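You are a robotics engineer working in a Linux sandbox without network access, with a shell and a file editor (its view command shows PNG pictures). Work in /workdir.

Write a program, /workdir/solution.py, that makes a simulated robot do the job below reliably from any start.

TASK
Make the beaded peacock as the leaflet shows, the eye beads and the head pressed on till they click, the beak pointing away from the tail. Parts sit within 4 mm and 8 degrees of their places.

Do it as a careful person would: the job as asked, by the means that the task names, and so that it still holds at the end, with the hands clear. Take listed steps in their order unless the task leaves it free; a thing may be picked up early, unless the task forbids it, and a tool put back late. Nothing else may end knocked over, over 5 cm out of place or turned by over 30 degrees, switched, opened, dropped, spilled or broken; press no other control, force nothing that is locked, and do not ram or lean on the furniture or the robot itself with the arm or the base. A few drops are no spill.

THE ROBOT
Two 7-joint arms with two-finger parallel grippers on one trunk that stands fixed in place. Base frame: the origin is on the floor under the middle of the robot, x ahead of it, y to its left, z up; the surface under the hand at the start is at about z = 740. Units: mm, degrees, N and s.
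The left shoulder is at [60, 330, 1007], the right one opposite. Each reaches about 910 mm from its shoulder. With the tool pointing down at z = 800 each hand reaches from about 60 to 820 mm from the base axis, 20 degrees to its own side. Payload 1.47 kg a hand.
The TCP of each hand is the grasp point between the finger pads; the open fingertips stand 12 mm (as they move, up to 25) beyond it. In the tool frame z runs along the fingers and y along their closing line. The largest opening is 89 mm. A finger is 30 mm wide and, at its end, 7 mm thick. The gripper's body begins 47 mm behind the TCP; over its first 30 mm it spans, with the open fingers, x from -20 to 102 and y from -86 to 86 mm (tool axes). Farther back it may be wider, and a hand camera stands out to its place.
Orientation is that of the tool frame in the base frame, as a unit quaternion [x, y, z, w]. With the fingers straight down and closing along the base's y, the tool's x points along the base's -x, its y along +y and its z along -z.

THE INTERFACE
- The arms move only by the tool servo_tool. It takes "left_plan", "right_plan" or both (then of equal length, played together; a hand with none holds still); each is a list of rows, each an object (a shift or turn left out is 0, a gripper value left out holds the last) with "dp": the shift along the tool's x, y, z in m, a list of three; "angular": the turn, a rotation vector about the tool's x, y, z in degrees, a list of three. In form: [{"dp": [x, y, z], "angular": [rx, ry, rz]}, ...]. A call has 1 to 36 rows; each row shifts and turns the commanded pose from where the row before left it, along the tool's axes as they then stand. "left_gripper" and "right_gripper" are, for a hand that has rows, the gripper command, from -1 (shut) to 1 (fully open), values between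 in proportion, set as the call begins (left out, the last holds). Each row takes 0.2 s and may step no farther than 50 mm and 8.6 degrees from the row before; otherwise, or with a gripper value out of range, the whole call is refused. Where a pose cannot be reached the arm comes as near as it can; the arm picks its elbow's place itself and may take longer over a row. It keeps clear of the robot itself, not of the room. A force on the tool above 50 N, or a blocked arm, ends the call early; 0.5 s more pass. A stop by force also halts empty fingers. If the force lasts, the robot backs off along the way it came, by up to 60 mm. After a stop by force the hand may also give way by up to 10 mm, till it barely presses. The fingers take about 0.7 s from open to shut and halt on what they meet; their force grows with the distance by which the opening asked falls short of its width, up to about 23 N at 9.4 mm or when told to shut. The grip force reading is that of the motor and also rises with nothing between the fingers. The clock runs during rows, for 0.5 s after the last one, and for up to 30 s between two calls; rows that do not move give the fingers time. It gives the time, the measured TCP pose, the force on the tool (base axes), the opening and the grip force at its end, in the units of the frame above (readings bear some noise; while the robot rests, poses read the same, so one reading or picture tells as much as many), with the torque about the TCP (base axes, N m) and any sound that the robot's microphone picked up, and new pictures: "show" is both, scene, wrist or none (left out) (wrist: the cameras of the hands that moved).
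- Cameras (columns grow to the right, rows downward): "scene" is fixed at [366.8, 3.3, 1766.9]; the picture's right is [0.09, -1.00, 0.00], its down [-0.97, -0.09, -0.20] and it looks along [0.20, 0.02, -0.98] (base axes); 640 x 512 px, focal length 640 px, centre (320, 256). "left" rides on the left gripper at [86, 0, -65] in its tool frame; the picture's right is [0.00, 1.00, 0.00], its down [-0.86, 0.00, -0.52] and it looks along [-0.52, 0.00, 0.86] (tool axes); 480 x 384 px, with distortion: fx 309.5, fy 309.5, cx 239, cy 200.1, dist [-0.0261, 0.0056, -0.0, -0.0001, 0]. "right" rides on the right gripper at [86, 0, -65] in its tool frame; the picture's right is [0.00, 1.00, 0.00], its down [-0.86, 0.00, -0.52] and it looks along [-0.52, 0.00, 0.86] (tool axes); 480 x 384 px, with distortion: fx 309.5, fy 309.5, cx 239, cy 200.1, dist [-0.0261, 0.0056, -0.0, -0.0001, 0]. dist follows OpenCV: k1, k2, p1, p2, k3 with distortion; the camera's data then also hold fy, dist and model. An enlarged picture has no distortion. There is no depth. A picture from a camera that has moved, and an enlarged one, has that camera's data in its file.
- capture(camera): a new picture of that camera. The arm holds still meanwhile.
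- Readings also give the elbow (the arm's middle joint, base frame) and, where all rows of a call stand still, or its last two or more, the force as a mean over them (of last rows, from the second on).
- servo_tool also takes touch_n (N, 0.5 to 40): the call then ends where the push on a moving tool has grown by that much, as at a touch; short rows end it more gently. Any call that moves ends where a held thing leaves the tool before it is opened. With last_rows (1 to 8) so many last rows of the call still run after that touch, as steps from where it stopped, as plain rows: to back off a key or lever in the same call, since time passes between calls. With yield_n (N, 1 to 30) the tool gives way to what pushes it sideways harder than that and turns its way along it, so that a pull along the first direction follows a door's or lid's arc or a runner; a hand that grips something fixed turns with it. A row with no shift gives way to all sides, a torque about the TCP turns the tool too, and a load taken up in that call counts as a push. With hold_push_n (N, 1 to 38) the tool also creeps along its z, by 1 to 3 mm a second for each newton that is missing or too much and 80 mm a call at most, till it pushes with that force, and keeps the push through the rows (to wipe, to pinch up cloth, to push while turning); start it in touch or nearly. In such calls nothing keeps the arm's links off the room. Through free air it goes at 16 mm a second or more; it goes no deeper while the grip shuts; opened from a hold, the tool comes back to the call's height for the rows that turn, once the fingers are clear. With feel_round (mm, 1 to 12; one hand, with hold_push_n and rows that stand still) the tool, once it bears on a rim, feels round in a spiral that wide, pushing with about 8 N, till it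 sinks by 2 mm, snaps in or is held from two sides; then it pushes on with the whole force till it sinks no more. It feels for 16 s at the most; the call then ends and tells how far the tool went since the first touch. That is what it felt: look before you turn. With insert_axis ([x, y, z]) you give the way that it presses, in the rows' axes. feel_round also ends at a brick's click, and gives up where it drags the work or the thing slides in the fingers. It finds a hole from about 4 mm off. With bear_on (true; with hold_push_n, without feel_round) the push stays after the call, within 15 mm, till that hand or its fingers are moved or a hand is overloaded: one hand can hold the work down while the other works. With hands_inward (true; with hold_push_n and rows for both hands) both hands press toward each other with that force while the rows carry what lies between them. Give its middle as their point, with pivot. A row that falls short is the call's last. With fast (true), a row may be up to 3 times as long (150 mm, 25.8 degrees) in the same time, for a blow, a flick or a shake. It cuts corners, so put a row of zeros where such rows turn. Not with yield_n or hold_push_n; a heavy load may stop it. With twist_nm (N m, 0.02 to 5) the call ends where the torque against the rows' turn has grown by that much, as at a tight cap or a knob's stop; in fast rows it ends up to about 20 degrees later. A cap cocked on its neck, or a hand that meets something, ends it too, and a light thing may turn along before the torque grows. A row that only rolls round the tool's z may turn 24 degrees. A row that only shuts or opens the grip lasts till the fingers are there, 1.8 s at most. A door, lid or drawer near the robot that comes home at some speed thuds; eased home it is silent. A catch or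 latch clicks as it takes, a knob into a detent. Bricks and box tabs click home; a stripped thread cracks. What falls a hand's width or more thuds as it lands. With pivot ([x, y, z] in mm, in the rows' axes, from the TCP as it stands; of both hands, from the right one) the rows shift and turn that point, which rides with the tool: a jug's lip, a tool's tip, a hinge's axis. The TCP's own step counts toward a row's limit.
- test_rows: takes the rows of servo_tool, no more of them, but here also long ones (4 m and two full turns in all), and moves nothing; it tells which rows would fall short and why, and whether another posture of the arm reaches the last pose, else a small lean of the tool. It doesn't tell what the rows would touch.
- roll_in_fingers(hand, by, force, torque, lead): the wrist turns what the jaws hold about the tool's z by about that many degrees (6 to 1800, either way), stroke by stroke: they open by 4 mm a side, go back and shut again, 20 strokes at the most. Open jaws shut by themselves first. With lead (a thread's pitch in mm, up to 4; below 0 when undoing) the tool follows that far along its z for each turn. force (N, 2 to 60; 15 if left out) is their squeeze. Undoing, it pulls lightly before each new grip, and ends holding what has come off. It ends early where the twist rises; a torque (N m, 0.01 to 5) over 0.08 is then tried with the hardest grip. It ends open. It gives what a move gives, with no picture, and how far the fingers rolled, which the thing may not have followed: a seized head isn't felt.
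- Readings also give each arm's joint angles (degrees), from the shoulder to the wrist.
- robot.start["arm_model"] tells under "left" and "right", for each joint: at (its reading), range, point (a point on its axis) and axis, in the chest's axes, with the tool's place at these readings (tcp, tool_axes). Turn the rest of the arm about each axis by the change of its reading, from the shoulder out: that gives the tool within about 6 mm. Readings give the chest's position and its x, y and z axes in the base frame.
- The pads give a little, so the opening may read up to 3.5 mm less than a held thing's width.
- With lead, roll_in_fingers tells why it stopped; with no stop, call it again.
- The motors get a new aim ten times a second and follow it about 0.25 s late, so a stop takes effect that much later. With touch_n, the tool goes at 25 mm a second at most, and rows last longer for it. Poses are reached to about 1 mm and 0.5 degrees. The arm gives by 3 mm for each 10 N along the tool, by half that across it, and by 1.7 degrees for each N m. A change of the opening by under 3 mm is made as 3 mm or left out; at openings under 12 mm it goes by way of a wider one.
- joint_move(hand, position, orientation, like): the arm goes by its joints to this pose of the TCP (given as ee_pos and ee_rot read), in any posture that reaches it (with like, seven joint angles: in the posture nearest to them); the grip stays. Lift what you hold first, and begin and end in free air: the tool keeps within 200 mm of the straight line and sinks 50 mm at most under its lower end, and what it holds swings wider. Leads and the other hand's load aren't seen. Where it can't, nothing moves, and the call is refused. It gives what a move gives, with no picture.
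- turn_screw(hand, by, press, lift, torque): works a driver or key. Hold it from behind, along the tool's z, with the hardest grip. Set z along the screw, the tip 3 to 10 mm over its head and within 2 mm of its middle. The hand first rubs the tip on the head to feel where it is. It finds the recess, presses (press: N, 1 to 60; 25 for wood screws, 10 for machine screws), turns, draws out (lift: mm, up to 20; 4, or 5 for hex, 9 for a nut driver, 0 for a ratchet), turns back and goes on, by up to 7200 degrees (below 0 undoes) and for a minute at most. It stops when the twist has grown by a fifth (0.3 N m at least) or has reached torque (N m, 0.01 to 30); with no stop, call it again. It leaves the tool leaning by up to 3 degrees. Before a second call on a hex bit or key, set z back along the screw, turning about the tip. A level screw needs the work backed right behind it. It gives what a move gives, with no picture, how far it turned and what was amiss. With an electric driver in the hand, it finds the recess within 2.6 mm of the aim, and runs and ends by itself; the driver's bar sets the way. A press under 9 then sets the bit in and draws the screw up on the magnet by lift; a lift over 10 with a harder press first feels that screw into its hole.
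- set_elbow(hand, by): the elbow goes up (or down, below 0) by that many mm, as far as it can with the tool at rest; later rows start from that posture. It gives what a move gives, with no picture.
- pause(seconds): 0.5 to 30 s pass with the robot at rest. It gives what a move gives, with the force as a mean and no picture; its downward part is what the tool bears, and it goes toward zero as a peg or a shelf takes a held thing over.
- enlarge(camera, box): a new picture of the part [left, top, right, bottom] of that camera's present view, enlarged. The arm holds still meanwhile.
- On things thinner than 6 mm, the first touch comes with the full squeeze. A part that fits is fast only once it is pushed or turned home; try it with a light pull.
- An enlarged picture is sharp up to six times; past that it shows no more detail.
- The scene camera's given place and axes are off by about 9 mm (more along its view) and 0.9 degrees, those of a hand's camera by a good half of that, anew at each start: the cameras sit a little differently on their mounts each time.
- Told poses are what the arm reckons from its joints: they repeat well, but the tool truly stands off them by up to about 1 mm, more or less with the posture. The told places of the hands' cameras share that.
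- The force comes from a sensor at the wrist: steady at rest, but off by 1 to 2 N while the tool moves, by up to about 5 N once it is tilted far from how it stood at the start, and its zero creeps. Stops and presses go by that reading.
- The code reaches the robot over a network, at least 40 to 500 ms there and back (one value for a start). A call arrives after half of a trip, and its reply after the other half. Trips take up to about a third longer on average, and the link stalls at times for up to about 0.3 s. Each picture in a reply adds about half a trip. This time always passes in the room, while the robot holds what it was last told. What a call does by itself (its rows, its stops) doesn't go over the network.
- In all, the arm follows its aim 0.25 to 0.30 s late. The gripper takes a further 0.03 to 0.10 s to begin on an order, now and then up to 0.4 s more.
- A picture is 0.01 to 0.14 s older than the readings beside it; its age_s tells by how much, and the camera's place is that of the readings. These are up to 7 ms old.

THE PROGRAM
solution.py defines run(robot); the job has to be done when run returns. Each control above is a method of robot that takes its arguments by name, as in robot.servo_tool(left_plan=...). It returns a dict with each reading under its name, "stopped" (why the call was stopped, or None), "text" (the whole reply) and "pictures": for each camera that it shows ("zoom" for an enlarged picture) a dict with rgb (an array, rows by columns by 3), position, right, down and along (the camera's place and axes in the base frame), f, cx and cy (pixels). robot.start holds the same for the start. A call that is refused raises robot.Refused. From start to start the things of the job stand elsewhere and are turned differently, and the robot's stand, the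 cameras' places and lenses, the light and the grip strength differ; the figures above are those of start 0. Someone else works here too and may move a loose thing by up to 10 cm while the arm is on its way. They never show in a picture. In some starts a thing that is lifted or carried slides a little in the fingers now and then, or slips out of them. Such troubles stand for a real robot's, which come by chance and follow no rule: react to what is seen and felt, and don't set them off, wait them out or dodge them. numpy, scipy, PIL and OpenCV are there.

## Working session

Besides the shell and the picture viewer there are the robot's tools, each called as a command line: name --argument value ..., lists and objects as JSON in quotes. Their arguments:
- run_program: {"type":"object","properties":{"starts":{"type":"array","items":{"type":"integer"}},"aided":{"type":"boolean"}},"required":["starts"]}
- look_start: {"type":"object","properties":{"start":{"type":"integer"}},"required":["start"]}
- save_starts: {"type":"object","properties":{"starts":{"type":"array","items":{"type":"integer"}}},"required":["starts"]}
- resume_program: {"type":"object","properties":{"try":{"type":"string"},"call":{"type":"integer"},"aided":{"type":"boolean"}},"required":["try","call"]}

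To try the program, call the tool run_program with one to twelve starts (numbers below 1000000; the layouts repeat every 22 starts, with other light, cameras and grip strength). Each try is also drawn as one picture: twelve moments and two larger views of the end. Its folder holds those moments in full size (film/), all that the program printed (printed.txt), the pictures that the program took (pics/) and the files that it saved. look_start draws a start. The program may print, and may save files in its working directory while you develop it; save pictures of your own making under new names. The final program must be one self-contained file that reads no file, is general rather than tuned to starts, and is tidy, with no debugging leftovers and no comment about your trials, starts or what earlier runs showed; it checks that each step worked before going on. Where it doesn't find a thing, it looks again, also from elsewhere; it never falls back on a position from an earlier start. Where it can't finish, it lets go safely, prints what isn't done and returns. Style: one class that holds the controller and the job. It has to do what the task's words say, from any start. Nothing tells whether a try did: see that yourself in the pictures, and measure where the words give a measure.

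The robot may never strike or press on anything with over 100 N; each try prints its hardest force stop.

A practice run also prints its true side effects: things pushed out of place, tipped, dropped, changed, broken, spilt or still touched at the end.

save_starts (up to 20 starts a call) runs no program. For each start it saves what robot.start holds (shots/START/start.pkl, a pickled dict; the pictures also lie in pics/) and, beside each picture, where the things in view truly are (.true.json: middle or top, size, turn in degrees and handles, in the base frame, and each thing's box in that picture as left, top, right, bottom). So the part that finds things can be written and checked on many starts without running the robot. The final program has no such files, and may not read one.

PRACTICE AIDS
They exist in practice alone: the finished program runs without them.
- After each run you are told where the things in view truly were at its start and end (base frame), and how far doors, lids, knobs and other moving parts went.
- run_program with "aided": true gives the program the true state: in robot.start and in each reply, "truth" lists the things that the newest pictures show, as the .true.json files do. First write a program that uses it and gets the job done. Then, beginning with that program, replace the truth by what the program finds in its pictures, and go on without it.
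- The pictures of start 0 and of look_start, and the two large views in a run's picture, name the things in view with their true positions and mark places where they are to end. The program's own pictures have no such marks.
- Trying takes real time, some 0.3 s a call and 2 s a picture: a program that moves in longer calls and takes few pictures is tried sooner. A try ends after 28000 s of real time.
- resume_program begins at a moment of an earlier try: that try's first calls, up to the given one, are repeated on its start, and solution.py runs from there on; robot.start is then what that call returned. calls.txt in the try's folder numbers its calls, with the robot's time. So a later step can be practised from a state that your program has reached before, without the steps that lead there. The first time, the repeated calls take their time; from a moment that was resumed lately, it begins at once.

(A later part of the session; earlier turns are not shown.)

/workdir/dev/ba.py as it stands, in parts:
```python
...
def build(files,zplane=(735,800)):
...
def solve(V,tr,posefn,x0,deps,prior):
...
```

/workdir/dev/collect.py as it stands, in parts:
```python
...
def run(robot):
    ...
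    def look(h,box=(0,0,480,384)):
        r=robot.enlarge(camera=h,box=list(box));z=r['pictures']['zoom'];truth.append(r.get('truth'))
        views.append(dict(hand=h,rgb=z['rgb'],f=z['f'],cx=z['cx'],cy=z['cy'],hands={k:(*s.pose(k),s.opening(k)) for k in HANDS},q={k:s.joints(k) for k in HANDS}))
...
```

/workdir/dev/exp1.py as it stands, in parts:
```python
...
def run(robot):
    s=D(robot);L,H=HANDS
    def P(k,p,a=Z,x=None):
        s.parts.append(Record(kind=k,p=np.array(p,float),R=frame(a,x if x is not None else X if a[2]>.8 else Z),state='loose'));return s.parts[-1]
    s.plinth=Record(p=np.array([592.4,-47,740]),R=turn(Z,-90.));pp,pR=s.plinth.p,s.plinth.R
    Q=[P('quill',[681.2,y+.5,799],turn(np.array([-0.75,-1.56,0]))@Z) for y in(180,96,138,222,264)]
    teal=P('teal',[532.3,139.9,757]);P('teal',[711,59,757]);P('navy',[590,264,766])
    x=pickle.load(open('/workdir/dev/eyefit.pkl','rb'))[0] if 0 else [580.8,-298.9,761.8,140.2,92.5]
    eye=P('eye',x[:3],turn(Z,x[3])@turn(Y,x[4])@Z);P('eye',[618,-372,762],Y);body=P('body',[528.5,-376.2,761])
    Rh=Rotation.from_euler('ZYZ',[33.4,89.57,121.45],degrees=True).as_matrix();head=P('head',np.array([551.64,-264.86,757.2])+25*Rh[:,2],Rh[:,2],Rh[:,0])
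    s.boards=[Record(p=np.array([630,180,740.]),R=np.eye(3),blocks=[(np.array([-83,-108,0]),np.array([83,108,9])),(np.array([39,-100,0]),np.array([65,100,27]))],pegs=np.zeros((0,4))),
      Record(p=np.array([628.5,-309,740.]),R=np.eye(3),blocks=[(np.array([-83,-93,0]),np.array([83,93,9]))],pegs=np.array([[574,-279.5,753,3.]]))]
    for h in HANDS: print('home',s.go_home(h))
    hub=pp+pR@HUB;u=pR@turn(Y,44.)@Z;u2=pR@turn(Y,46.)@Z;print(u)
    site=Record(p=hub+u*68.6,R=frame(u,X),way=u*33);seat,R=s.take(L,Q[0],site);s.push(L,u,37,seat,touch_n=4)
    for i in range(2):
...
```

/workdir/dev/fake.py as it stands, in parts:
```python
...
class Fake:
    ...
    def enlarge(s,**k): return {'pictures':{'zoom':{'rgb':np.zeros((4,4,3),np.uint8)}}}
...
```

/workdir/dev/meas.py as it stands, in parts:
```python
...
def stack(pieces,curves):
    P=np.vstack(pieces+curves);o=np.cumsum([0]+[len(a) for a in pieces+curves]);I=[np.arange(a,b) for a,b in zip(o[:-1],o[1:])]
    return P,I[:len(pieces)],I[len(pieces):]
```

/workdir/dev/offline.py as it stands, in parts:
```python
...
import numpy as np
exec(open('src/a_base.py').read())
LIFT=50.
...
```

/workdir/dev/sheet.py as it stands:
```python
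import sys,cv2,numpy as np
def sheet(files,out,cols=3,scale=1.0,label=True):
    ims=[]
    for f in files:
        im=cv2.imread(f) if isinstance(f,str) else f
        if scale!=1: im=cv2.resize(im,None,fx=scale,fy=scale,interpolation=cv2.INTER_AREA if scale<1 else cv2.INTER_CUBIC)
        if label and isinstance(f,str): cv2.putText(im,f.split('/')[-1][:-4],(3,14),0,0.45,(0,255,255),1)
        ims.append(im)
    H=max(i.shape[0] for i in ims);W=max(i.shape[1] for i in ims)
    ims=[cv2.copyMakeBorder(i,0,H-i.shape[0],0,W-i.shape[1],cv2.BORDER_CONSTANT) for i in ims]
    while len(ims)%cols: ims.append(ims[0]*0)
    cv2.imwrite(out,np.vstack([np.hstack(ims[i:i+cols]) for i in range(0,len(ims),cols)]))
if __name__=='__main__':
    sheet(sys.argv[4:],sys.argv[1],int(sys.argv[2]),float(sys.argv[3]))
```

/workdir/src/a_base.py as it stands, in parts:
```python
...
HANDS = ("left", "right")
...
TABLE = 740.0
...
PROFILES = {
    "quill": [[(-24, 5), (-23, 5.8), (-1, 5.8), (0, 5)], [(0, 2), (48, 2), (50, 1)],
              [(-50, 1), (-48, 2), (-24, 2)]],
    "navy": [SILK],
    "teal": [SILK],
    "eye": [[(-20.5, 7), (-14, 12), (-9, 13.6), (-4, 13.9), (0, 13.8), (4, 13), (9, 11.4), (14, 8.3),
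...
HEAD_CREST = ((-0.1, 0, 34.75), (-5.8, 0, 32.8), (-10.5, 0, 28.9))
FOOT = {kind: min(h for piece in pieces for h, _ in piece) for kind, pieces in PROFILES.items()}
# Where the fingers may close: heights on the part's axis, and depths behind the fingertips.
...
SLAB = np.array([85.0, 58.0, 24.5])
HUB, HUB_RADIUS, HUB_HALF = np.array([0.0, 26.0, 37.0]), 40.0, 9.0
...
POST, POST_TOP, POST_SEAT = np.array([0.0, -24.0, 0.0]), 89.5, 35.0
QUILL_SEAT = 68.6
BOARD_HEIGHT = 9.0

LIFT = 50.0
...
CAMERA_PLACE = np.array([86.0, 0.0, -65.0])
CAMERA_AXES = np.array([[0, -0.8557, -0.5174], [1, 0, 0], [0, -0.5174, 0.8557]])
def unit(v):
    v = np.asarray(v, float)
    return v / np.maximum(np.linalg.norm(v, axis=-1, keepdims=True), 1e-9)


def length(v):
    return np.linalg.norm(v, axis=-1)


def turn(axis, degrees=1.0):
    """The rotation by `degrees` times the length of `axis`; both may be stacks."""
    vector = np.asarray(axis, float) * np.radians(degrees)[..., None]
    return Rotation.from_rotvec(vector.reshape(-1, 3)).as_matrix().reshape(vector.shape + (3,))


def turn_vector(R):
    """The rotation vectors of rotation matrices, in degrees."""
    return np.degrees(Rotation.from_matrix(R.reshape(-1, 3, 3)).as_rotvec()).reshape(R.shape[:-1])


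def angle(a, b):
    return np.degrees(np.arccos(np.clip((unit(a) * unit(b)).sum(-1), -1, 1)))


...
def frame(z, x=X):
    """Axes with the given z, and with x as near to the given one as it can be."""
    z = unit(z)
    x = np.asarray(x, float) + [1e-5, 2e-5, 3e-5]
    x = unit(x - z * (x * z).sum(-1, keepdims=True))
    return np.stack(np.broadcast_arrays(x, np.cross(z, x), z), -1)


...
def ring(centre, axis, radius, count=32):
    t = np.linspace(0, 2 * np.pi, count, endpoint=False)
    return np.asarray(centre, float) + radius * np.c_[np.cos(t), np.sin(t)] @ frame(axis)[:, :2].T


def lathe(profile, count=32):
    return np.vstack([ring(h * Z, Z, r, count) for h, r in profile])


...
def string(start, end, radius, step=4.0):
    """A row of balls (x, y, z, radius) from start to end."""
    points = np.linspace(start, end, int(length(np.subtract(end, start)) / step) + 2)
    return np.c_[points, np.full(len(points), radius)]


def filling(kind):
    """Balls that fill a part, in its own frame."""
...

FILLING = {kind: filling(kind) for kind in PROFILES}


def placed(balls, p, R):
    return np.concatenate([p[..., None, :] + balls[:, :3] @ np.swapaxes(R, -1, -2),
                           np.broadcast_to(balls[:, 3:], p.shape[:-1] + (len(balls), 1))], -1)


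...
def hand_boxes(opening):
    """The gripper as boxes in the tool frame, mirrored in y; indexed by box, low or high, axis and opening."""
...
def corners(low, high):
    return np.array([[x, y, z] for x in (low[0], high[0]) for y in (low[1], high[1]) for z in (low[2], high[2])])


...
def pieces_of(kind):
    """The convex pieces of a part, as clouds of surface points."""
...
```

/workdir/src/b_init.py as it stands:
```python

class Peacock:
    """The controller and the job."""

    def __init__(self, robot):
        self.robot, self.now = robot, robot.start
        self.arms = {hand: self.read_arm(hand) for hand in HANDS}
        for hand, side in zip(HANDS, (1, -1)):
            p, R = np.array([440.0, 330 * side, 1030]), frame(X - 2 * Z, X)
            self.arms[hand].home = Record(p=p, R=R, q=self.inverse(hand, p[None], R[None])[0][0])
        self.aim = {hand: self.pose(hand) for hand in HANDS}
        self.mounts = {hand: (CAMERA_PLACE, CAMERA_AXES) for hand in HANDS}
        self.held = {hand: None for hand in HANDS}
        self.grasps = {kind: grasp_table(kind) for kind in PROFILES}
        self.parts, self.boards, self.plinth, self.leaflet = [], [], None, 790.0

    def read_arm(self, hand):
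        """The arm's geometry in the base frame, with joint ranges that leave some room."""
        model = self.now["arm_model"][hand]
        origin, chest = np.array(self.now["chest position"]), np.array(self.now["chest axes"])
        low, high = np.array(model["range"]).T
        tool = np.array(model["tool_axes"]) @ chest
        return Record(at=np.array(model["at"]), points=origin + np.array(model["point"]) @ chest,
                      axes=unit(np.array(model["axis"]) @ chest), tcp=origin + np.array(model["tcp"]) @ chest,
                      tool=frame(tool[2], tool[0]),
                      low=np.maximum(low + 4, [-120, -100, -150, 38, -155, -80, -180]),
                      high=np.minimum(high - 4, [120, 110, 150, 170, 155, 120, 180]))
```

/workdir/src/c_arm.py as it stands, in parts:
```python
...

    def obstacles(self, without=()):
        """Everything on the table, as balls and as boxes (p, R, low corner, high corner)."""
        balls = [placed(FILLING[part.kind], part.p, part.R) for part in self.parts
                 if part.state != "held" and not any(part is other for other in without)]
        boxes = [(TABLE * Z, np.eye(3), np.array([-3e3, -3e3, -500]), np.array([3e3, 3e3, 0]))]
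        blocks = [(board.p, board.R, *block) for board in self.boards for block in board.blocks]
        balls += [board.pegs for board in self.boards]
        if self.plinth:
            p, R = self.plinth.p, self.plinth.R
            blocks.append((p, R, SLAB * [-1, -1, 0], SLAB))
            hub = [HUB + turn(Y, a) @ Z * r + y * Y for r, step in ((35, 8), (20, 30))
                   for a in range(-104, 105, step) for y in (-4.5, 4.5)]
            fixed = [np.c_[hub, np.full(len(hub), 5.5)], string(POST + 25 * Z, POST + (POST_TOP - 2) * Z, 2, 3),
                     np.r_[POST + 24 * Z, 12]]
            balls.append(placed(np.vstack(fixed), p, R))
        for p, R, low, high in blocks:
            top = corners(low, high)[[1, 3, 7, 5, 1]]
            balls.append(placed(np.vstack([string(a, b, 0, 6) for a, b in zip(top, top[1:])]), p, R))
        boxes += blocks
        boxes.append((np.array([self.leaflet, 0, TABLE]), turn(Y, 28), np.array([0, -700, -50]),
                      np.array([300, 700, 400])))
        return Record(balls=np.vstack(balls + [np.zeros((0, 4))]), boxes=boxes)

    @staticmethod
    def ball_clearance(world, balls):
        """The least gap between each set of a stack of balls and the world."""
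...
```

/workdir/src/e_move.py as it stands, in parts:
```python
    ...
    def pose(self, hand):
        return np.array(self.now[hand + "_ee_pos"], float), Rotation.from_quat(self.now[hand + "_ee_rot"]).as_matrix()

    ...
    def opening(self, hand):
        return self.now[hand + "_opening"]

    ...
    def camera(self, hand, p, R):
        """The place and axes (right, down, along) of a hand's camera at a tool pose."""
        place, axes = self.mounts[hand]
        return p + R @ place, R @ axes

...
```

View /workdir/v/s.png

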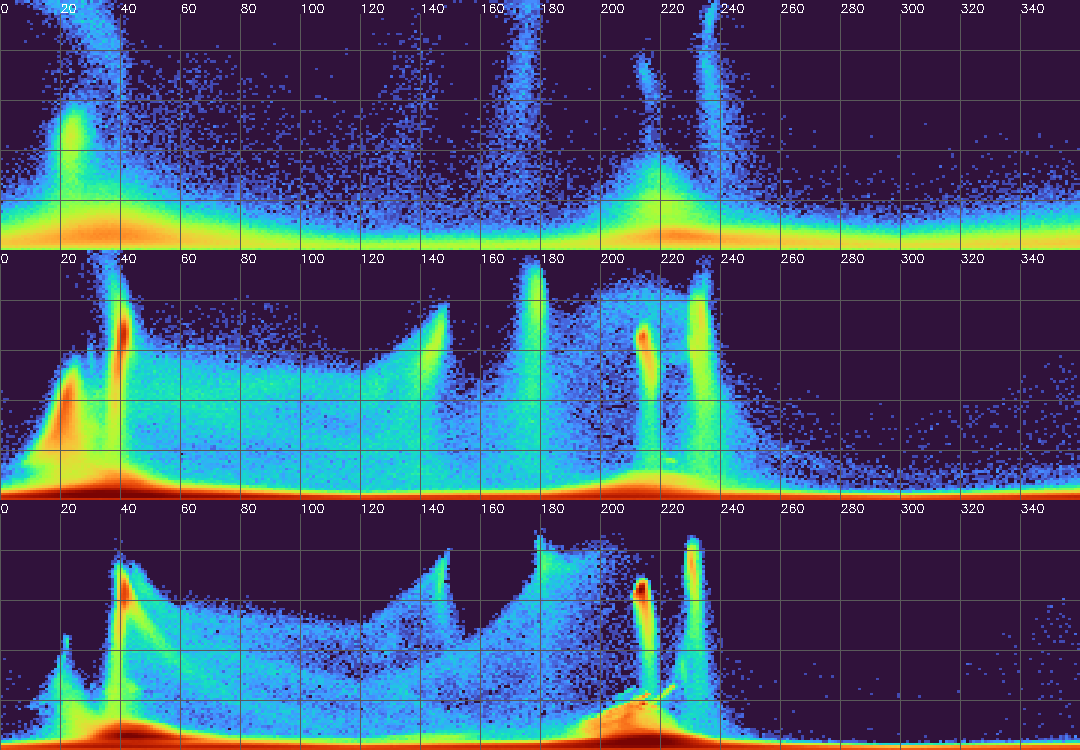

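```bash
cd /workdir && python3 - <<'E'
s=open('src/a_base.py').read()
a=s.index("class Peacock:")
open('src/a_base.py','w').write(s[:a].rstrip()+"\n")
open('src/a_class.py','w').write("\n\n"+s[a:])
E
git init -q . 2>/dev/null; mv src/a_class.py src/b_class.py; cat src/b_class.py src/b_init.py > /tmp/b && mv /tmp/b src/b_init.py && rm src/b_class.py
cat > src/a_sight.py <<'E'


# -------------------------------------------------------------------- pictures

def shape_of(kind):
    """What a camera sees of a thing: convex solids, and flat outlines that face one way."""
    def solid(points, colour):
        return Record(points=points, colour=colour, facing=None)

    def flat(points, colour, facing):
        return Record(points=points, colour=colour, facing=facing)

    if kind == "plinth":
        arc = np.vstack([HUB + HUB_RADIUS * turn(Y, np.linspace(-90, 90, 46)) @ Z,
                         [[side * HUB_RADIUS, HUB[1], SLAB[2]] for side in (-1, 1)]])
        return [solid(np.vstack([arc - HUB_HALF * Y, arc + HUB_HALF * Y]), "gold"),
                solid(POST + lathe([(POST_SEAT, 2), (POST_TOP - 2, 2), (POST_TOP, 1)], 16), "gold"),
                solid(POST + lathe([(SLAB[2], 12), (SLAB[2] + 2, 12)]), "gold"),
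                flat(corners(-SLAB, SLAB)[1::2], "pale", Z)]
    if kind in BOARDS:
        half = np.r_[BOARDS[kind].half - 3, BOARD_HEIGHT]
        return [flat(corners(-half, half)[1::2], "no wood", Z)]
    shape = [solid(points, colour) for points, colour in zip(pieces_of(kind), PIECE_COLOURS[kind])]
    if kind != "quill":
        ways = [-Z] if kind in ("eye", "head") else [-Z, Z]
        shape += [flat(ring(way * (-FOOT[kind] - 0.5), Z, 2.9, 16), "dark", way) for way in ways]
    return shape


SHAPES = {kind: shape_of(kind) for kind in [*PROFILES, *BOARDS, "plinth"]}


def colour_maps(image):
    """How much each pixel has of each colour, from 0 to 255, in a picture where the table is (1, 1, 1)."""
    hue, _, value = cv2.split(cv2.cvtColor(image, cv2.COLOR_RGB2HSV))
    vivid = (value - image.min(2)) / (value + 0.12)

    def band(x, low, high, soft):
        return np.clip(np.minimum(x - low, high - x) / soft + 0.5, 0, 1)

    strong = band(vivid, 0.23, 9, 0.16)
    warm = hue + 60 * np.maximum(vivid - 0.48, 0)
    maps = {"gold": strong * band(warm, 32, 75, 5), "green": strong * band(hue, 65, 160, 8),
            "teal": strong * band(hue, 160, 200, 8), "blue": strong * band(hue, 223, 262, 6),
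            "wood": band(warm, 4, 31, 5) * band(vivid, 0.14, 9, 0.12), "pale": image.min(2) * 1.2 - 0.8}
    maps["plume"] = np.maximum(strong * band(warm, 32, 160, 5), 0.7 * strong * band(hue, 150, 262, 8))
    maps["head"] = np.maximum(maps["blue"], np.maximum(maps["gold"], maps["teal"]))
    maps["vivid"] = strong * (band(warm, 32, 205, 5) + band(hue, 223, 262, 6))
    maps["no wood"], maps["dark"] = 1 - maps["wood"], 1.25 - 1.3 * np.sqrt(value)
    return {name: (255 * np.clip(m, 0, 1)).astype(np.uint8) for name, m in maps.items()}


def project(view, points):
    """The pixels of points in a view, and how many mm a pixel spans at each."""
    local = (points - view.eye) @ view.axes
    span = np.maximum(local[..., 2], 1) / view.f
    return local[..., :2] / span[..., None] + view.centre, span


def sight_line(view, pixel):
    return view.axes @ np.r_[(pixel - view.centre) / view.f, 1]


def in_picture(view, pixels, margin=0):
    return ((pixels >= margin) & (pixels <= np.array(view.image.shape[1::-1]) - 1 - margin)).all(-1)


def sample(image, pixels):
    return cv2.remap(image, pixels.astype(np.float32), None, cv2.INTER_LINEAR)


def paint(canvas, pixels, value):
    cv2.fillConvexPoly(canvas, cv2.convexHull(np.round(np.clip(pixels, -5e3, 5e3) * 8).astype(np.int32)), value, shift=3)


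def silhouette(view, kind, p, R):
    """The pixels of each solid of a thing."""
    return [project(view, p + piece.points @ R.T)[0] for piece in SHAPES[kind] if piece.facing is None]


def hand_blocks(p, R, opening):
    """A gripper as boxes (p, R, low corner, high corner), a little larger than life."""
    return [(p, R * [1, side, 1], low - 1.4, high + 1.4) for low, high in hand_boxes(opening) for side in (1, -1)]


def hidden(eye, points, world):
    """Which points lie behind a ball or a box of the world."""
    distance, ways = length(points - eye)[:, None], unit(points - eye)
    centres = world.balls[:, :3] - eye
    along = ways @ centres.T
    chord = np.maximum(world.balls[:, 3] - 0.6, 0) ** 2 - (centres ** 2).sum(1) + along ** 2
    behind = ((chord > 0) & (along > 0) & (along - np.sqrt(abs(chord)) < distance - 1.2)).any(1)
    p, R, low, high = (np.array(column, float) for column in zip(*world.boxes))
    origin = (eye - p)[:, None] @ R
    steps = (np.stack([low + 0.6, high - 0.6])[:, :, None] - origin) / (ways @ R + 1e-9)
    enter, leave = steps.min(0).max(2), steps.max(0).min(2)
    return behind | ((enter < leave) & (enter > 0) & (enter < distance.T)).any(0)


def outline(view, thing):
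    """Points spread along the outline of a thing's pieces, their outward normals in the picture, and the pieces."""
    found = [(np.zeros((0, 3)), np.zeros((0, 2)), np.zeros(0, int))]
    for index, piece in enumerate(SHAPES[thing.kind]):
        points = thing.p + piece.points @ thing.R.T
        if piece.facing is not None and angle(thing.R @ piece.facing, view.eye - points[0]) > (
                55 if piece.colour == "dark" else 80):
            continue
        pixels, span = project(view, points)
        if span.min() * view.f < 20:
            continue
        hull = cv2.convexHull(pixels.astype(np.float32), returnPoints=False)[:, 0]
        hull = np.r_[hull, hull[0]]
        sides = np.diff(pixels[hull], axis=0)
        run = np.r_[0, np.cumsum(length(sides))]
        step = max(2.5, 1.2 / span.mean(), run[-1] / 160)
        at = np.arange(step / 2, run[-1], step)
        side = np.searchsorted(run, at) - 1
        spread = np.column_stack([np.interp(at, run, column) for column in points[hull].T])
        found.append((spread, unit(sides[side])[:, ::-1] * [1, -1], np.full(len(at), index)))
    return [np.concatenate(column) for column in zip(*found)]


def find_edges(view, pixels, normals, colours, reach):
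    """Along each normal, the offset in pixels of the edge that has its colour inside, and that edge's strength.

    The points first vote for a common shift, so that stray edges do not draw them apart."""
    offsets = np.arange(-np.ceil(reach) - 3, np.ceil(reach) + 3.1, 0.5)
    line = pixels[:, None] + offsets[:, None] * normals[:, None]
    profile = sample(view.image, line)
    share = np.zeros(line.shape[:2])
    for name in set(colours):
        share[colours == name] = sample(view.maps[name], line[colours == name]) / 255
    contrast = length(profile[:, 6:-2] - profile[:, 2:-6])
    polarity = np.clip(1.6 * (share[:, :-8] - share[:, 8:]), 0, 1)
    strength = contrast / (contrast + 0.08) * polarity * in_picture(view, line[:, 4:-4], 3)
    offsets = offsets[4:-4]
    shifts = np.stack(np.meshgrid(*[np.linspace(-reach, reach, 15)] * 2), -1).reshape(-1, 2)
    shifts = shifts[length(shifts) <= reach]
    rows = np.arange(len(pixels))
    votes = strength[rows, np.round((shifts @ normals.T - offsets[0]) * 2).astype(int)].sum(1)
    expected = normals @ shifts[np.argmax(votes * (1 - 0.25 * (length(shifts) / reach) ** 2))]
    before, here, after = contrast[:, :-2], contrast[:, 1:-1], contrast[:, 2:]
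    strength = strength[:, 1:-1] * (here >= before) * (here > after)
    near = np.exp(-0.5 * ((offsets[1:-1] - expected[:, None]) / max(reach / 3, 1.5)) ** 2)
    best = rows, np.argmax(strength * near, 1)
    fine = 0.25 * (before[best] - after[best]) / np.minimum(before[best] - 2 * here[best] + after[best], -1e-6)
    return offsets[1:-1][best[1]] + np.clip(fine, -0.3, 0.3), strength[best] * (near[best] > 0.05)


def rest_turns(kind):
    """The ways in which a thing can stand or lie."""
    def spun(R, step, span=360):
        return turn(Z, np.arange(0, span, step, dtype=float)) @ R

    if kind == "plinth":
        return spun(np.eye(3), 8)
    if kind == "head":
        return np.vstack([spun(np.eye(3), 30)] + [spun(frame(X, Z) @ turn(Z, roll), 15) for roll in (-59.0, 59.0)])
    lying = spun(frame(X, Z), 7.5 if kind == "quill" else 15, 360 if kind in ("quill", "eye") else 180)
    return np.vstack([np.eye(3)[None], lying])


def match(views, kind, eye, way):
    """The resting pose near a line of sight whose silhouettes cover the most of a thing's colour and the least
    of any other: (area gained, share of the silhouette that it makes, p, R). Explained pixels count for nothing."""
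    turns, cloud = rest_turns(kind), np.vstack([piece.points for piece in SHAPES[kind] if piece.facing is None])
    size = int(length(cloud).max()) + 3
    reach, levels = (70, [0]) if kind == "plinth" else (min(size, 30), [0, 4.5, BOARD_HEIGHT, 14, SLAB[2]])
    rests = np.zeros(len(turns)) if kind == "plinth" else -(cloud @ turns[:, 2].T).min(0)
    heights = TABLE + rests[:, None] + levels
    centres = eye + way * (heights[..., None] - eye[2]) / way[2]
    grid = np.stack(np.meshgrid(*[np.arange(-reach, reach + 1, max(1.5, reach / 20))] * 2, [0]), -1).reshape(-1, 3)
    places = centres[:, :, None] + grid
    gain, seen = np.zeros(places.shape[:3]), []
    half, middle = size + reach + 15, centres[:, 0].mean(0)
    for view in views:
        pixel, span = project(view, middle)
        if not in_picture(view, pixel, -size / span):
            continue
        window = pixel + np.stack(np.meshgrid(*[np.arange(-half, half + 1)] * 2), -1) / span
        free = sample(view.free, window) / np.float32(255)
        evidence = free * (sample(view.maps[COLOUR[kind]], window) / np.float32(127.5) - 1)
        stamps = np.zeros((len(turns), 2 * size + 1, 2 * size + 1), np.uint8)
        for i, R in enumerate(turns):
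            origin, scale = project(view, centres[i, 0])
            for pixels in silhouette(view, kind, centres[i, 0], R):
                paint(stamps[i], (pixels - origin) * scale + size, 1)
            response = cv2.filter2D(evidence, -1, stamps[i].astype(np.float32), borderType=cv2.BORDER_CONSTANT)
            gain[i] += sample(response, (project(view, places[i])[0] - pixel) * span + half)
        seen.append((view, stamps, span))
    best = np.unravel_index(gain.argmax(), gain.shape)
    area = 0.0
    for view, stamps, span in seen:
        rows, columns = np.nonzero(stamps[best[0]])
        pixels = project(view, places[best])[0] + (np.c_[columns, rows] - size) / span
        area += sample(view.free, pixels[None]).sum() / 255
    return gain[best], gain[best] / max(area, 1), places[best], turns[best[0]]


def deepest_spot(views, colour):
    """The middle of the thickest unexplained patch of a colour: (radius in mm, view, pixel)."""
    spots = []
    for view in views:
        mask = cv2.morphologyEx(view.maps[colour], cv2.MORPH_CLOSE, np.ones((5, 5), np.uint8))
        depth = cv2.distanceTransform(((mask > 110) & (view.seeds > 0)).astype(np.uint8), cv2.DIST_L2, 5)
        _, radius, _, pixel = cv2.minMaxLoc(depth)
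        pixel = np.array(pixel, float)
        spots.append((radius * (TABLE + 20 - view.eye[2]) / sight_line(view, pixel)[2] / view.f, view, pixel))
    return max(spots, key=lambda spot: spot[0])


def find_flat(views, colour, height, strokes, x_range, y_range):
    """The pose, roughly square to the robot, at which weighted strokes cover the most of a colour on a level plane."""
    xs, ys = np.arange(300, 1000, 2.0), np.arange(-700, 760, 2.0)
    plane = np.stack(np.meshgrid(xs, ys, [TABLE + height]), -1)[:, :, 0]
    total, count = np.zeros((2, len(ys), len(xs)), np.float32)
    for view in views:
        pixels = project(view, plane)[0]
        clear = sample(view.clear, pixels) / 255
        total += clear * sample(view.maps[colour], pixels)
        count += clear
    mosaic = total / np.maximum(count, 0.5)
    mosaic = (mosaic - np.median(mosaic[count > 0.5])) * (count > 0.5)
    allowed = (plane[..., :2] > (x_range[0], y_range[0])).all(-1) & (plane[..., :2] < (x_range[1], y_range[1])).all(-1)
    options = []
    for R in turn(Z, np.arange(-20, 21, 2.0)):
        stamp = np.zeros((241, 241), np.float32)
        for start, end, width, weight in strokes:
            ends = [tuple(np.round(((R[:2, :2] @ point) / 2 + 120) * 8).astype(int)) for point in (start, end)]
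            cv2.line(stamp, *ends, weight, width // 2, shift=3)
        response = np.where(allowed, cv2.filter2D(mosaic, -1, stamp, borderType=cv2.BORDER_CONSTANT), -np.inf)
        best = np.unravel_index(response.argmax(), response.shape)
        options.append((response[best], plane[best] - height * Z, R))
    return max(options, key=lambda option: option[0])[1:]
E
python3 - <<'E'
s=open('/workdir/src/a_base.py').read()
s=s.replace('''BOARD_HEIGHT = 9.0
''','''
# The boards: half their size, where their pegs stand, and the blocks on them.
BOARD_HEIGHT = 9.0
BOARDS = {
    "quill board": Record(half=np.array([83.0, 108.0]), pegs=[(-40, 42.5 * i) for i in range(-2, 3)],
                          blocks=[(np.array([39.0, -100, 0]), np.array([65.0, 100, 27]))], side=(60, 560)),
    "bead board": Record(half=np.array([83.0, 93.0]), blocks=[], side=(-500, 0),
                         pegs=[(51, 60), (51, 0), (51, -60), (-2, 60), (-2, 0), (-54.5, 30)]),
}
LEAFLET_HALF, LEAFLET_LEAN = 207.0, 30.0
''')
s=s.replace('''FOOT = {kind''','''COLOUR = {"quill": "plume", "navy": "blue", "teal": "teal", "eye": "plume", "body": "blue", "head": "head",
          "plinth": "gold"}
PIECE_COLOURS = {"quill": ["plume", "gold", "gold"], "navy": ["blue"], "teal": ["teal"], "eye": ["vivid"],
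                 "body": ["blue"], "head": ["blue", "blue", "gold", "teal", "teal", "teal"]}
NEEDED = {"quill": 5, "navy": 3, "teal": 2, "eye": 5, "body": 1, "head": 1}
FOOT = {kind''')
open('/workdir/src/a_base.py','w').write(s)

s=open('/workdir/src/c_arm.py').read()
a=s.index("    def obstacles(");b=s.index("    @staticmethod\n    def ball_clearance")
s=s[:a]+'''    def obstacles(self, without=()):
        """Everything on the table, as balls and as boxes (p, R, low corner, high corner)."""
        balls = [placed(FILLING[part.kind], part.p, part.R) for part in self.parts
                 if part.state != "held" and not any(part is other for other in without)]
        blocks = []
        for board in self.boards:
            model = BOARDS[board.kind]
            plate = np.r_[-model.half, 0], np.r_[model.half, BOARD_HEIGHT]
            blocks += [(board.p, board.R, *block) for block in [plate] + model.blocks]
            balls.append(placed(np.array([(*peg, z, 2.5) for peg in model.pegs for z in (11, 15)]), board.p, board.R))
        if self.plinth:
            blocks.append((self.plinth.p, self.plinth.R, SLAB * [-1, -1, 0], SLAB))
            balls.append(placed(PLINTH_BALLS, self.plinth.p, self.plinth.R))
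        for p, R, low, high in blocks:
            top = corners(low, high)[[1, 3, 7, 5, 1]]
            balls.append(placed(np.vstack([string(a, b, 0, 6) for a, b in zip(top, top[1:])]), p, R))
        blocks.append((TABLE * Z, np.eye(3), np.array([-3e3, -3e3, -500]), np.array([3e3, 3e3, 0])))
        if self.leaflet:
            blocks.append((self.leaflet.p, self.leaflet.R @ turn(Y, LEAFLET_LEAN),
                           np.array([-6, -LEAFLET_HALF - 40, -20]), np.array([250, LEAFLET_HALF + 40, 340])))
        if not self.parts:
            blocks.append((TABLE * Z, np.eye(3), np.array([400.0, -520, 0]), np.array([1100.0, 560, 112])))
        return Record(balls=np.vstack(balls + [np.zeros((0, 4))]), boxes=blocks)

'''+s[b:]
open('/workdir/src/c_arm.py','w').write(s)
s=open('/workdir/src/a_base.py').read()
s=s.replace('''FILLING = {kind: filling(kind) for kind in PROFILES}
''','''FILLING = {kind: filling(kind) for kind in PROFILES}
PLINTH_BALLS = np.vstack(
    [np.r_[HUB + turn(Y, float(a)) @ Z * radius + y * Y, 5.2] for radius, step in ((35, 8), (26, 16), (16, 26))
     for a in range(-104, 105, step) for y in (-4.2, 4.2)]
    + [string(POST + 25 * Z, POST + (POST_TOP - 2) * Z, 2, 3), np.r_[POST + 27 * Z, 8]])
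''')
open('/workdir/src/a_base.py','w').write(s)
s=open('/workdir/src/b_init.py').read()
s=s.replace("self.parts, self.boards, self.plinth, self.leaflet = [], [], None, 790.0","self.greys = {}\n        self.parts, self.boards, self.plinth, self.leaflet = [], [], None, None")
open('/workdir/src/b_init.py','w').write(s)
E
cat > src/f_see.py <<'E'

    # ---------------------------------------------------------------- seeing

    def look(self, hand, target=None, size=None):
        """A view from a hand's camera: all of it, or enlarged to be `size` high about the target."""
        box = np.array([0, 0, 480, 384])
        if target is not None:
            eye, axes = self.camera(hand, *self.pose(hand))
            pixel, span = project(Record(eye=eye, axes=axes, f=310.0, centre=np.array([240, 196])), target)
            half = np.array([5, 4]) * int(np.clip(size / span / 8, 10, 48))
            middle = np.clip(pixel.round().astype(int), half, box[2:] - half)
            box = np.r_[middle - half, middle + half]
        picture = self.robot.enlarge(camera=hand, box=box.tolist())["pictures"]["zoom"]
        return self.develop(hand, picture, {side: (*self.pose(side), self.opening(side)) for side in HANDS})

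    def develop(self, hand, picture, grippers):
        """Makes a view of a picture. A camera's first picture is mostly table, and sets its white balance."""
        image = cv2.GaussianBlur(picture["rgb"].astype(np.float32), (0, 0), 0.7)
        image /= self.greys.setdefault(hand, np.median(image[:250].reshape(-1, 3), 0))
        view = Record(hand=hand, tool=grippers[hand][:2], image=image, maps=colour_maps(image), f=picture["f"],
                      centre=np.array([picture["cx"], picture["cy"]]), clear=np.full(image.shape[:2], 255, np.uint8),
                      blocks=[block for gripper in grippers.values() for block in hand_blocks(*gripper)])
        view.eye, view.axes = self.camera(hand, *view.tool)
        for p, R, low, high in view.blocks:
            pixels, span = project(view, p + corners(low - 3, high + 3) @ R.T)
            if span.min() * view.f > 15:
                paint(view.clear, pixels, 0)
        return view

    @staticmethod
    def expect(thing, shift, twist, pivot=None, axes=np.eye(3)):
        """Sets how far a thing may be off its present pose: mm along the axes, and degrees about them."""
        spread = np.r_[np.broadcast_to(shift, 3), np.radians(np.broadcast_to(twist, 3))]
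        thing.prior = Record(p=thing.p, R=thing.R, pivot=thing.p if pivot is None else pivot, axes=axes, spread=spread)

    def fit(self, views, things, reaches, calibrate=False):
        """Moves things till their outlines lie on the edges in the views, searching within each reach in turn.

        Each view may shift a little, as the arm stands off its told pose; with `calibrate` the cameras' mounts
        move too. Each thing gets the counts of its outline's points that each view shows and that it confirms."""
        first_view, first_mount = 6 * len(things), 6 * len(things) + 3 * len(views)
        loose = np.tile([6, 6, 8, 0.012, 0.012, 0.012], 2) if calibrate else np.full(12, 1e-6)
        spread = np.concatenate([thing.prior.spread for thing in things] + [np.full(3 * len(views), 0.5), loose])
        state, mounts = np.zeros(len(spread)), dict(self.mounts)
        for i, thing in enumerate(things):
            prior, twist = thing.prior, thing.R @ thing.prior.R.T
            moved = thing.p - prior.pivot - twist @ (prior.p - prior.pivot)
            state[6 * i:6 * i + 6] = np.r_[moved @ prior.axes, np.radians(turn_vector(twist)) @ prior.axes]
        for reach in reaches:
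            world = self.obstacles(things)
            world.balls = np.vstack([world.balls[world.balls[:, 3] > 1]] + [
                placed(FILLING[thing.kind], thing.p, thing.R) for thing in things if thing.kind in FILLING])
            boxes = [box for box in world.boxes if box[3][2] < 50]
            blocks = []
            for k, view in enumerate(views):
                view.eye, view.axes = self.camera(view.hand, *view.tool)
                view.eye = view.eye + state[first_view + 3 * k:][:3]
                for i, thing in enumerate(things):
                    points, normals, offsets, noise, strength = self.edges_of(
                        view, thing, Record(balls=world.balls, boxes=boxes + view.blocks), reach)
                    J = np.zeros((len(points), len(state)))
                    lever = points - thing.prior.pivot - thing.prior.axes @ state[6 * i:][:3]
                    J[:, 6 * i:6 * i + 6] = np.c_[normals @ thing.prior.axes, np.cross(lever, normals) @ thing.prior.axes]
                    J[:, first_view + 3 * k:][:, :3] = -normals
                    J[:, first_mount + 6 * HANDS.index(view.hand):][:, :6] = -np.c_[
                        normals @ view.axes, np.cross(points - view.eye, normals) @ view.axes]
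                    blocks.append((J, offsets, noise, strength, np.full(len(points), i * len(views) + k)))
            J, offsets, noise, strength, owner = (np.concatenate(column) for column in zip(*blocks))
            error = np.zeros(len(J))
            for _ in range(6):
                weight = strength / (1 + (error / np.maximum(noise, reach / 6)) ** 2) ** 2 / (2 * noise) ** 2
                normal = J.T @ (weight[:, None] * J) + np.diag(spread ** -2)
                step = np.linalg.solve(normal, J.T @ (weight * offsets) - state / spread ** 2)
                error = offsets - J @ step
            state += step
            for i, thing in enumerate(things):
                prior, (shift, twist) = thing.prior, state[6 * i:6 * i + 6].reshape(2, 3) @ thing.prior.axes.T
                twist = turn(np.degrees(twist))
                thing.p, thing.R = prior.pivot + shift + twist @ (prior.p - prior.pivot), twist @ prior.R
            for hand, (shift, twist) in zip(HANDS, state[first_mount:].reshape(2, 2, 3)):
                place, axes = mounts[hand]
                self.mounts[hand] = place + axes @ shift, axes @ turn(np.degrees(twist))
        agrees = (strength > 0) & (abs(error) < 2.5 * noise)
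        shown, confirmed = (np.bincount(owner, w, len(things) * len(views)).reshape(len(things), -1) for w in (None, agrees))
        for thing, a, b in zip(things, shown, confirmed):
            thing.shown, thing.confirmed = a, b
        for view in views:
            view.eye, view.axes = self.camera(view.hand, *view.tool)
        return np.linalg.inv(normal)[:first_view, :first_view]

    @staticmethod
    def edges_of(view, thing, world, reach):
        """The visible points of a thing's outline, with the way that each can be measured, and the offset,
        noise and strength of the edge found there."""
        points, normals, pieces = outline(view, thing)
        pixels, span = project(view, points)
        keep = in_picture(view, pixels, 5)
        if keep.any():
            keep[keep] = ~hidden(view.eye, points[keep], world)
        points, normals, pieces, pixels, span = (a[keep] for a in (points, normals, pieces, pixels, span))
        if not len(points):
            return points, points, span, span, span
        colours = np.array([piece.colour for piece in SHAPES[thing.kind]])[pieces]
        offsets, strength = find_edges(view, pixels, normals, colours, max(reach / span.mean(), 1.5))
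        ways = np.c_[normals, -(normals * (pixels - view.centre)).sum(1) / view.f] @ view.axes.T
        noise = np.hypot(0.35 * span, np.where(colours == "dark", 0.4, 0.15))
        return points, ways, offsets * span, noise, np.where(strength > 0.15, strength, 0)

    @staticmethod
    def agreement(thing, views=slice(None)):
        """The share of a fitted thing's visible outline that the views confirm."""
        return thing.confirmed[views].sum() / max(thing.shown[views].sum(), 12)

    @staticmethod
    def explain(views, thing):
        """Takes a thing's pixels out of the search for others."""
        for view in views:
            cover = np.zeros_like(view.free)
            for pixels in silhouette(view, thing.kind, thing.p, thing.R):
                paint(cover, pixels, 1)
            view.free[cover > 0] = 0
            view.seeds[cv2.dilate(cover, np.ones((5, 5), np.uint8)) > 0] = 0

    def begin_search(self, views):
        """Opens the views to a search, but for the grippers and the leaflet."""
        for view in views:
            view.free = view.clear.copy()
            if self.leaflet:
                sheet = corners([0, -LEAFLET_HALF, 4], [0, LEAFLET_HALF, 150]) @ turn(Y, LEAFLET_LEAN).T
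                pixels, span = project(view, self.leaflet.p + sheet @ self.leaflet.R.T)
                if span.min() * view.f > 15:
                    paint(view.free, pixels, 0)
            view.seeds = view.free * (view.axes[2, 2] < -0.6)

    def find_plinth(self, views):
        self.begin_search(views)
        options = []
        for _ in range(3):
            radius, view, pixel = deepest_spot(views, "gold")
            if radius > 4:
                options.append(match(views, "plinth", view.eye, sight_line(view, pixel)))
                self.explain([view], Record(kind="plinth", p=options[-1][2], R=options[-1][3]))
                view.free = view.clear.copy()
                cv2.circle(view.seeds, pixel.astype(int), 25, 0, -1)
        if not options:
            return None
        _, share, p, R = max(options, key=lambda option: option[0])
        return Record(kind="plinth", p=p, R=R) if share > 0.15 else None

    def find_furniture(self, views):
        """Finds the leaflet by its pale foot, and the boards by their wooden rims."""
        ends = np.array([[0, -LEAFLET_HALF + 10], [0, LEAFLET_HALF - 10]])
        p, R = find_flat(views, "pale", 1, [(*(ends + [x, 0]), 16, weight) for x, weight in ((9, 1), (-9, -1))],
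                         (740, 930), (-250, 300))
        self.leaflet, self.boards = Record(p=p, R=R), []
        for kind, model in BOARDS.items():
            strokes = []
            for inset, width, weight in ((9, 6, -0.5), (1.5, 4, 1)):
                rim = corners(np.r_[inset - model.half, 0], np.r_[model.half - inset, 0])[[0, 2, 6, 4, 0], :2]
                strokes += [(a, b, width, weight) for a, b in zip(rim, rim[1:])]
            strokes += [(low[:2] + 13, high[:2] - 13, 26, 0.2) for low, high in model.blocks]
            p, R = find_flat(views, "wood", BOARD_HEIGHT, strokes, (420, 820), model.side)
            board = Record(kind=kind, p=p, R=R)
            self.expect(board, (5, 5, 0.1), (0.1, 0.1, 3))
            self.fit(views, [board], (4, 2, 1.5))
            self.boards.append(board)

    def find_parts(self, views):
        """Adds the loose parts that the views show and that are not yet known, thickest first."""
        self.begin_search(views)
        for thing in [self.plinth] + self.parts:
            self.explain(views, thing)
        for _ in range(45):
            kinds = [kind for kind, count in NEEDED.items() if sum(part.kind == kind for part in self.parts) < count]
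            radius, view, pixel = deepest_spot(views, "vivid")
            if radius < 3.5 or not kinds:
                return
            disc = np.zeros_like(view.seeds)
            cv2.circle(disc, pixel.astype(int), int(radius / project(view, (view.eye * [1, 1, 0]) + TABLE * Z)[1]) + 2, 1, -1)
            view.seeds[disc > 0] = 0
            options = [match(views, kind, view.eye, sight_line(view, pixel)) + (kind,) for kind in NEEDED
                       if view.maps[COLOUR[kind]][disc > 0].mean() > 70 and FILLING[kind][:, 3].max() < 2.2 * radius + 2]
            if not options:
                continue
            _, share, p, R, kind = max(options, key=lambda option: option[0])
            part = Record(kind=kind, p=p, R=R, state="loose", views=views, failures=0)
            if share < 0.3 or kind not in kinds:
                continue
            self.expect(part, 2.5, (2, 2, 12) if R[2, 2] > 0.9 else (7, 7, 10))
            self.fit(views, [part], (3, 2, 1.5, 1.2))
            part.share = share
            if self.agreement(part) > 0.4:
                self.parts.append(part)
                self.explain(views, part)
E
cat > build.sh <<'E'
#!/bin/bash
# usage: build.sh [dev hook]
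cd /workdir; cat src/a_base.py src/a_sight.py src/[b-z]_*.py $1 > ${OUT:-solution.py}
E
chmod +x build.sh; OUT=lib.py ./build.sh
cat > dev/data.py <<'E'
import sys,pickle,glob,time;sys.path[:0]=['/workdir','/workdir/dev']
from lib import *
import lib
from sheet import sheet
np.set_printoptions(precision=1,suppress=True,linewidth=200)
cv2.setNumThreads(1)
KIND={'navy':'navy','teal':'teal','eye bead board':None,'quill board':None,'eye bead':'eye','body':'body','head':'head','quill':'quill','plinth':'plinth'}
def kind_of(n): return next((v for k,v in KIND.items() if k in n),None)
class R_:
    class Refused(Exception): pass
_G={}
def make(start):
    r=R_();r.start=start
    if _G:
        g=lib.grasp_table;lib.grasp_table=_G.get;s=Peacock(r);lib.grasp_table=g
    else: s=Peacock(r);_G.update(s.grasps)
    return s
def load(f):
    d=pickle.load(open(f,'rb'));s=make(d['start'])
    views=[s.develop(v['hand'],v,v['hands']) for v in d['views']]
    T={}
    for L in d['truth']:
        for t in L or []: T[(t['name'],tuple(np.round(np.array(t['centre'])/12)))]=t
    return s,views,list(T.values())
def draw(s,v,things,k=1,box=None):
    im=np.clip(v.image*130,0,255).astype(np.uint8)[...,::-1];im=cv2.resize(im,None,fx=k,fy=k,interpolation=cv2.INTER_CUBIC)
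    w=s.obstacles(things);w.balls=np.vstack([w.balls[w.balls[:,3]>1]]+[placed(FILLING[t.kind],t.p,t.R) for t in things if t.kind in FILLING]);w.boxes=[b for b in w.boxes if b[3][2]<50]+v.blocks
    for t in things:
        P,ways,off,noise,st=s.edges_of(v,t,w,1.2)
        for a,o,n,q in zip(project(v,P)[0],off,noise,st):
            cv2.circle(im,tuple(np.round(((a+.5)*k-.5)*16).astype(int)),10,(0,255,0) if q>0 and abs(o)<2.5*n else (0,255,255) if q>0 else (0,0,255),-1,cv2.LINE_AA,4)
    if box is not None:
        c=((project(v,box[0])[0]+.5)*k).astype(int);im=cv2.getRectSubPix(im,(box[1],box[1]),(float(c[0]),float(c[1])))
    return im
E
cat > /tmp/t.py <<'E'
sys=__import__('sys');sys.path.insert(0,'/workdir/dev')
from data import *
for f in sys.argv[1:]:
    s,views,T=load(f'runs/017_start{f}/survey.pkl');t0=time.time()
    strips=views[:4]+views[7:11]
    s.plinth=s.find_plinth(strips);t1=time.time();tp=[t for t in T if 'plinth' in t['name']][0]
    yaw=lambda R:np.degrees(np.arctan2(R[1,0],R[0,0])).round(1)
    print(f,'coarse',s.plinth.p[:2]-tp['centre'][:2],((yaw(s.plinth.R)-tp['yaw']+180)%360-180).round(1),end=' ')
    s.expect(s.plinth,(10,10,.3),(.1,.1,8));s.fit(views,[s.plinth],(14,10,6,3,2,1.5,1),True);t2=time.time()
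    print('fine',s.plinth.p-np.r_[tp['centre'][:2],740],((yaw(s.plinth.R)-tp['yaw']+180)%360-180).round(1),(s.plinth.confirmed/np.maximum(s.plinth.shown,1)*10).astype(int),[np.r_[(s.mounts[h][0]-CAMERA_PLACE)@CAMERA_AXES,turn_vector(CAMERA_AXES.T@s.mounts[h][1])] for h in HANDS],'t',round(t1-t0,1),round(t2-t1,1))
sheet([draw(s,v,[s.plinth]) for v in views[3:7]+views[10:]],'v/s.png',4,.8)
E
python3 /tmp/t.py 0 2 3 6 7 8 11 13 16 19 20 21
```

```text
0 coarse [ 3.9 -3. ] 2.0 fine [-0.5 -0.2  0.4] -0.1 [0 0 9 9 8 8 9 0 0 9 9 8 9 9] [array([ 1.9,  3.4, -6.5, -0.2,  0.2, -0.1]), array([ 1.2,  0.7, -6.5, -0.2, -0.1, -0.5])] t 6.1 0.4
2 coarse [1.4 4.3] -2.0 fine [-0.1  0.3  0.3] 0.4 [ 0  0 10  9  9  8  9  0 10  8  8  9  9  8] [array([ 1.6, -5. , -7.3,  0.1,  0.2, -0.2]), array([-5.7, -1.4, -4.5, -0.2,  0.1, -0.1])] t 4.9 0.4
3 coarse [-4.   2.1] -3.0 fine [-0.2  0.   0.5] -0.3 [0 0 9 9 8 9 8 0 0 9 9 8 8 9] [array([-5.1, -1.1,  2.3, -0.2,  0.4,  0. ]), array([ 3. ,  1. , -1. ,  0. ,  0.2, -0.2])] t 4.6 0.4
6 coarse [ 0.5 -0.1] 5.0 fine [-0.9 -0.4  0.6] 0.0 [0 0 0 9 8 9 9 0 8 9 9 7 8 8] [array([-0.1,  1.6, -3.7,  0.1, -0.5, -0.2]), array([ 0.2, -4.3,  1.1, -0.4,  0.2, -0.2])] t 5.4 0.5
7 coarse [ 1.7 -6.2] -2.0 fine [-0.4 -0.1  0.6] 0.1 [ 0  0 10  9  8  8  9  0  0  8  9  9  8  8] [array([ 4. ,  0.9, -5.2,  0.4, -0.2,  0.1]), array([-3.1, -5.1,  3. ,  0.3, -0. , -0.4])] t 5.2 0.5
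8 coarse [-1.3  1.1] -1.0 fine [-0.7 -0.8  0.9] -0.3 [ 0  0 10  9  9  8  9  0  0  9  8  9  8  9] [array([-0.4,  4.5, -3.7,  0.2, -0.2, -0.2]), array([ 3.6, -2.2, -8.1, -0.4,  0.5, -0.2])] t 5.2 0.4
11 coarse [-2.1  2.4] 1.0 fine [-0.4  0.6  0.5] 0.4 [0 0 9 9 9 8 7 0 0 9 8 8 8 9] [array([-0.2, -2. ,  3. , -0.3, -0.1,  0.1]), array([-4. , -0.9, -3.2,  0.1, -0.4,  0.1])] t 4.2 0.5
13 coarse [0.4 3.8] 1.0 fine [ 0.5 -0.   0.6] 0.3 [ 0  0  9  9  9  9  7  0  0 10  9  8  8  9] [array([ 0.1,  0.7, -1.7,  0.2, -0.2,  0.2]), array([-1. ,  3.5, -2.9, -0.3,  0. , -0.3])] t 4.8 0.5
16 coarse [9.1 3.8] 0.0 fine [ 0.6 -0.2  0.5] -0.3 [0 0 0 9 8 9 9 0 9 8 8 7 8 8] [array([-1.3,  0.4,  5.7, -0.8,  0. , -0.3]), array([-6. ,  4.1, -1.6,  0.1,  0.1, -0.3])] t 3.4 0.4
19 coarse [-0.1  0.3] 1.0 fine [-0.2 -0.4  0.3] 0.2 [ 0  0 10  9  9  8  7  0  0  9  8  8  7  8] [array([ 0. ,  0.3, -5.3, -0.2,  0. , -0.3]), array([ 3.6, -1.5, -7.1, -0.7,  0.1,  0.3])] t 4.5 0.4
20 coarse [-0.2  6.2] 1.0 fine [0.  0.4 0.3] 0.5 [0 0 9 8 9 8 8 0 0 9 9 9 8 8] [array([-0.1,  1.9, -9.4, -0.2, -0.2,  0. ]), array([ 1. , -2.7,  1.2, -0.7,  0.2,  0. ])] t 5.0 0.4
21 coarse [-3.8 -8.3] -3.0 fine [-0.4 -0.3  0.6] -0.6 [0 9 8 9 8 9 9 0 0 0 8 8 9 8] [array([-1.4,  5.1, -7.3, -0.4, -0.7,  0.4]), array([ -1.3,   0.2, -12.1,  -0.3,  -0.5,   0.2])] t 4.6 0.4Traceback (most recent call last):
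  File "<stdin>", line 2, in <module>
ValueError: substring not found
mv: cannot stat 'src/a_class.py': No such file or directory
cat: src/b_class.py: No such file or directory
```

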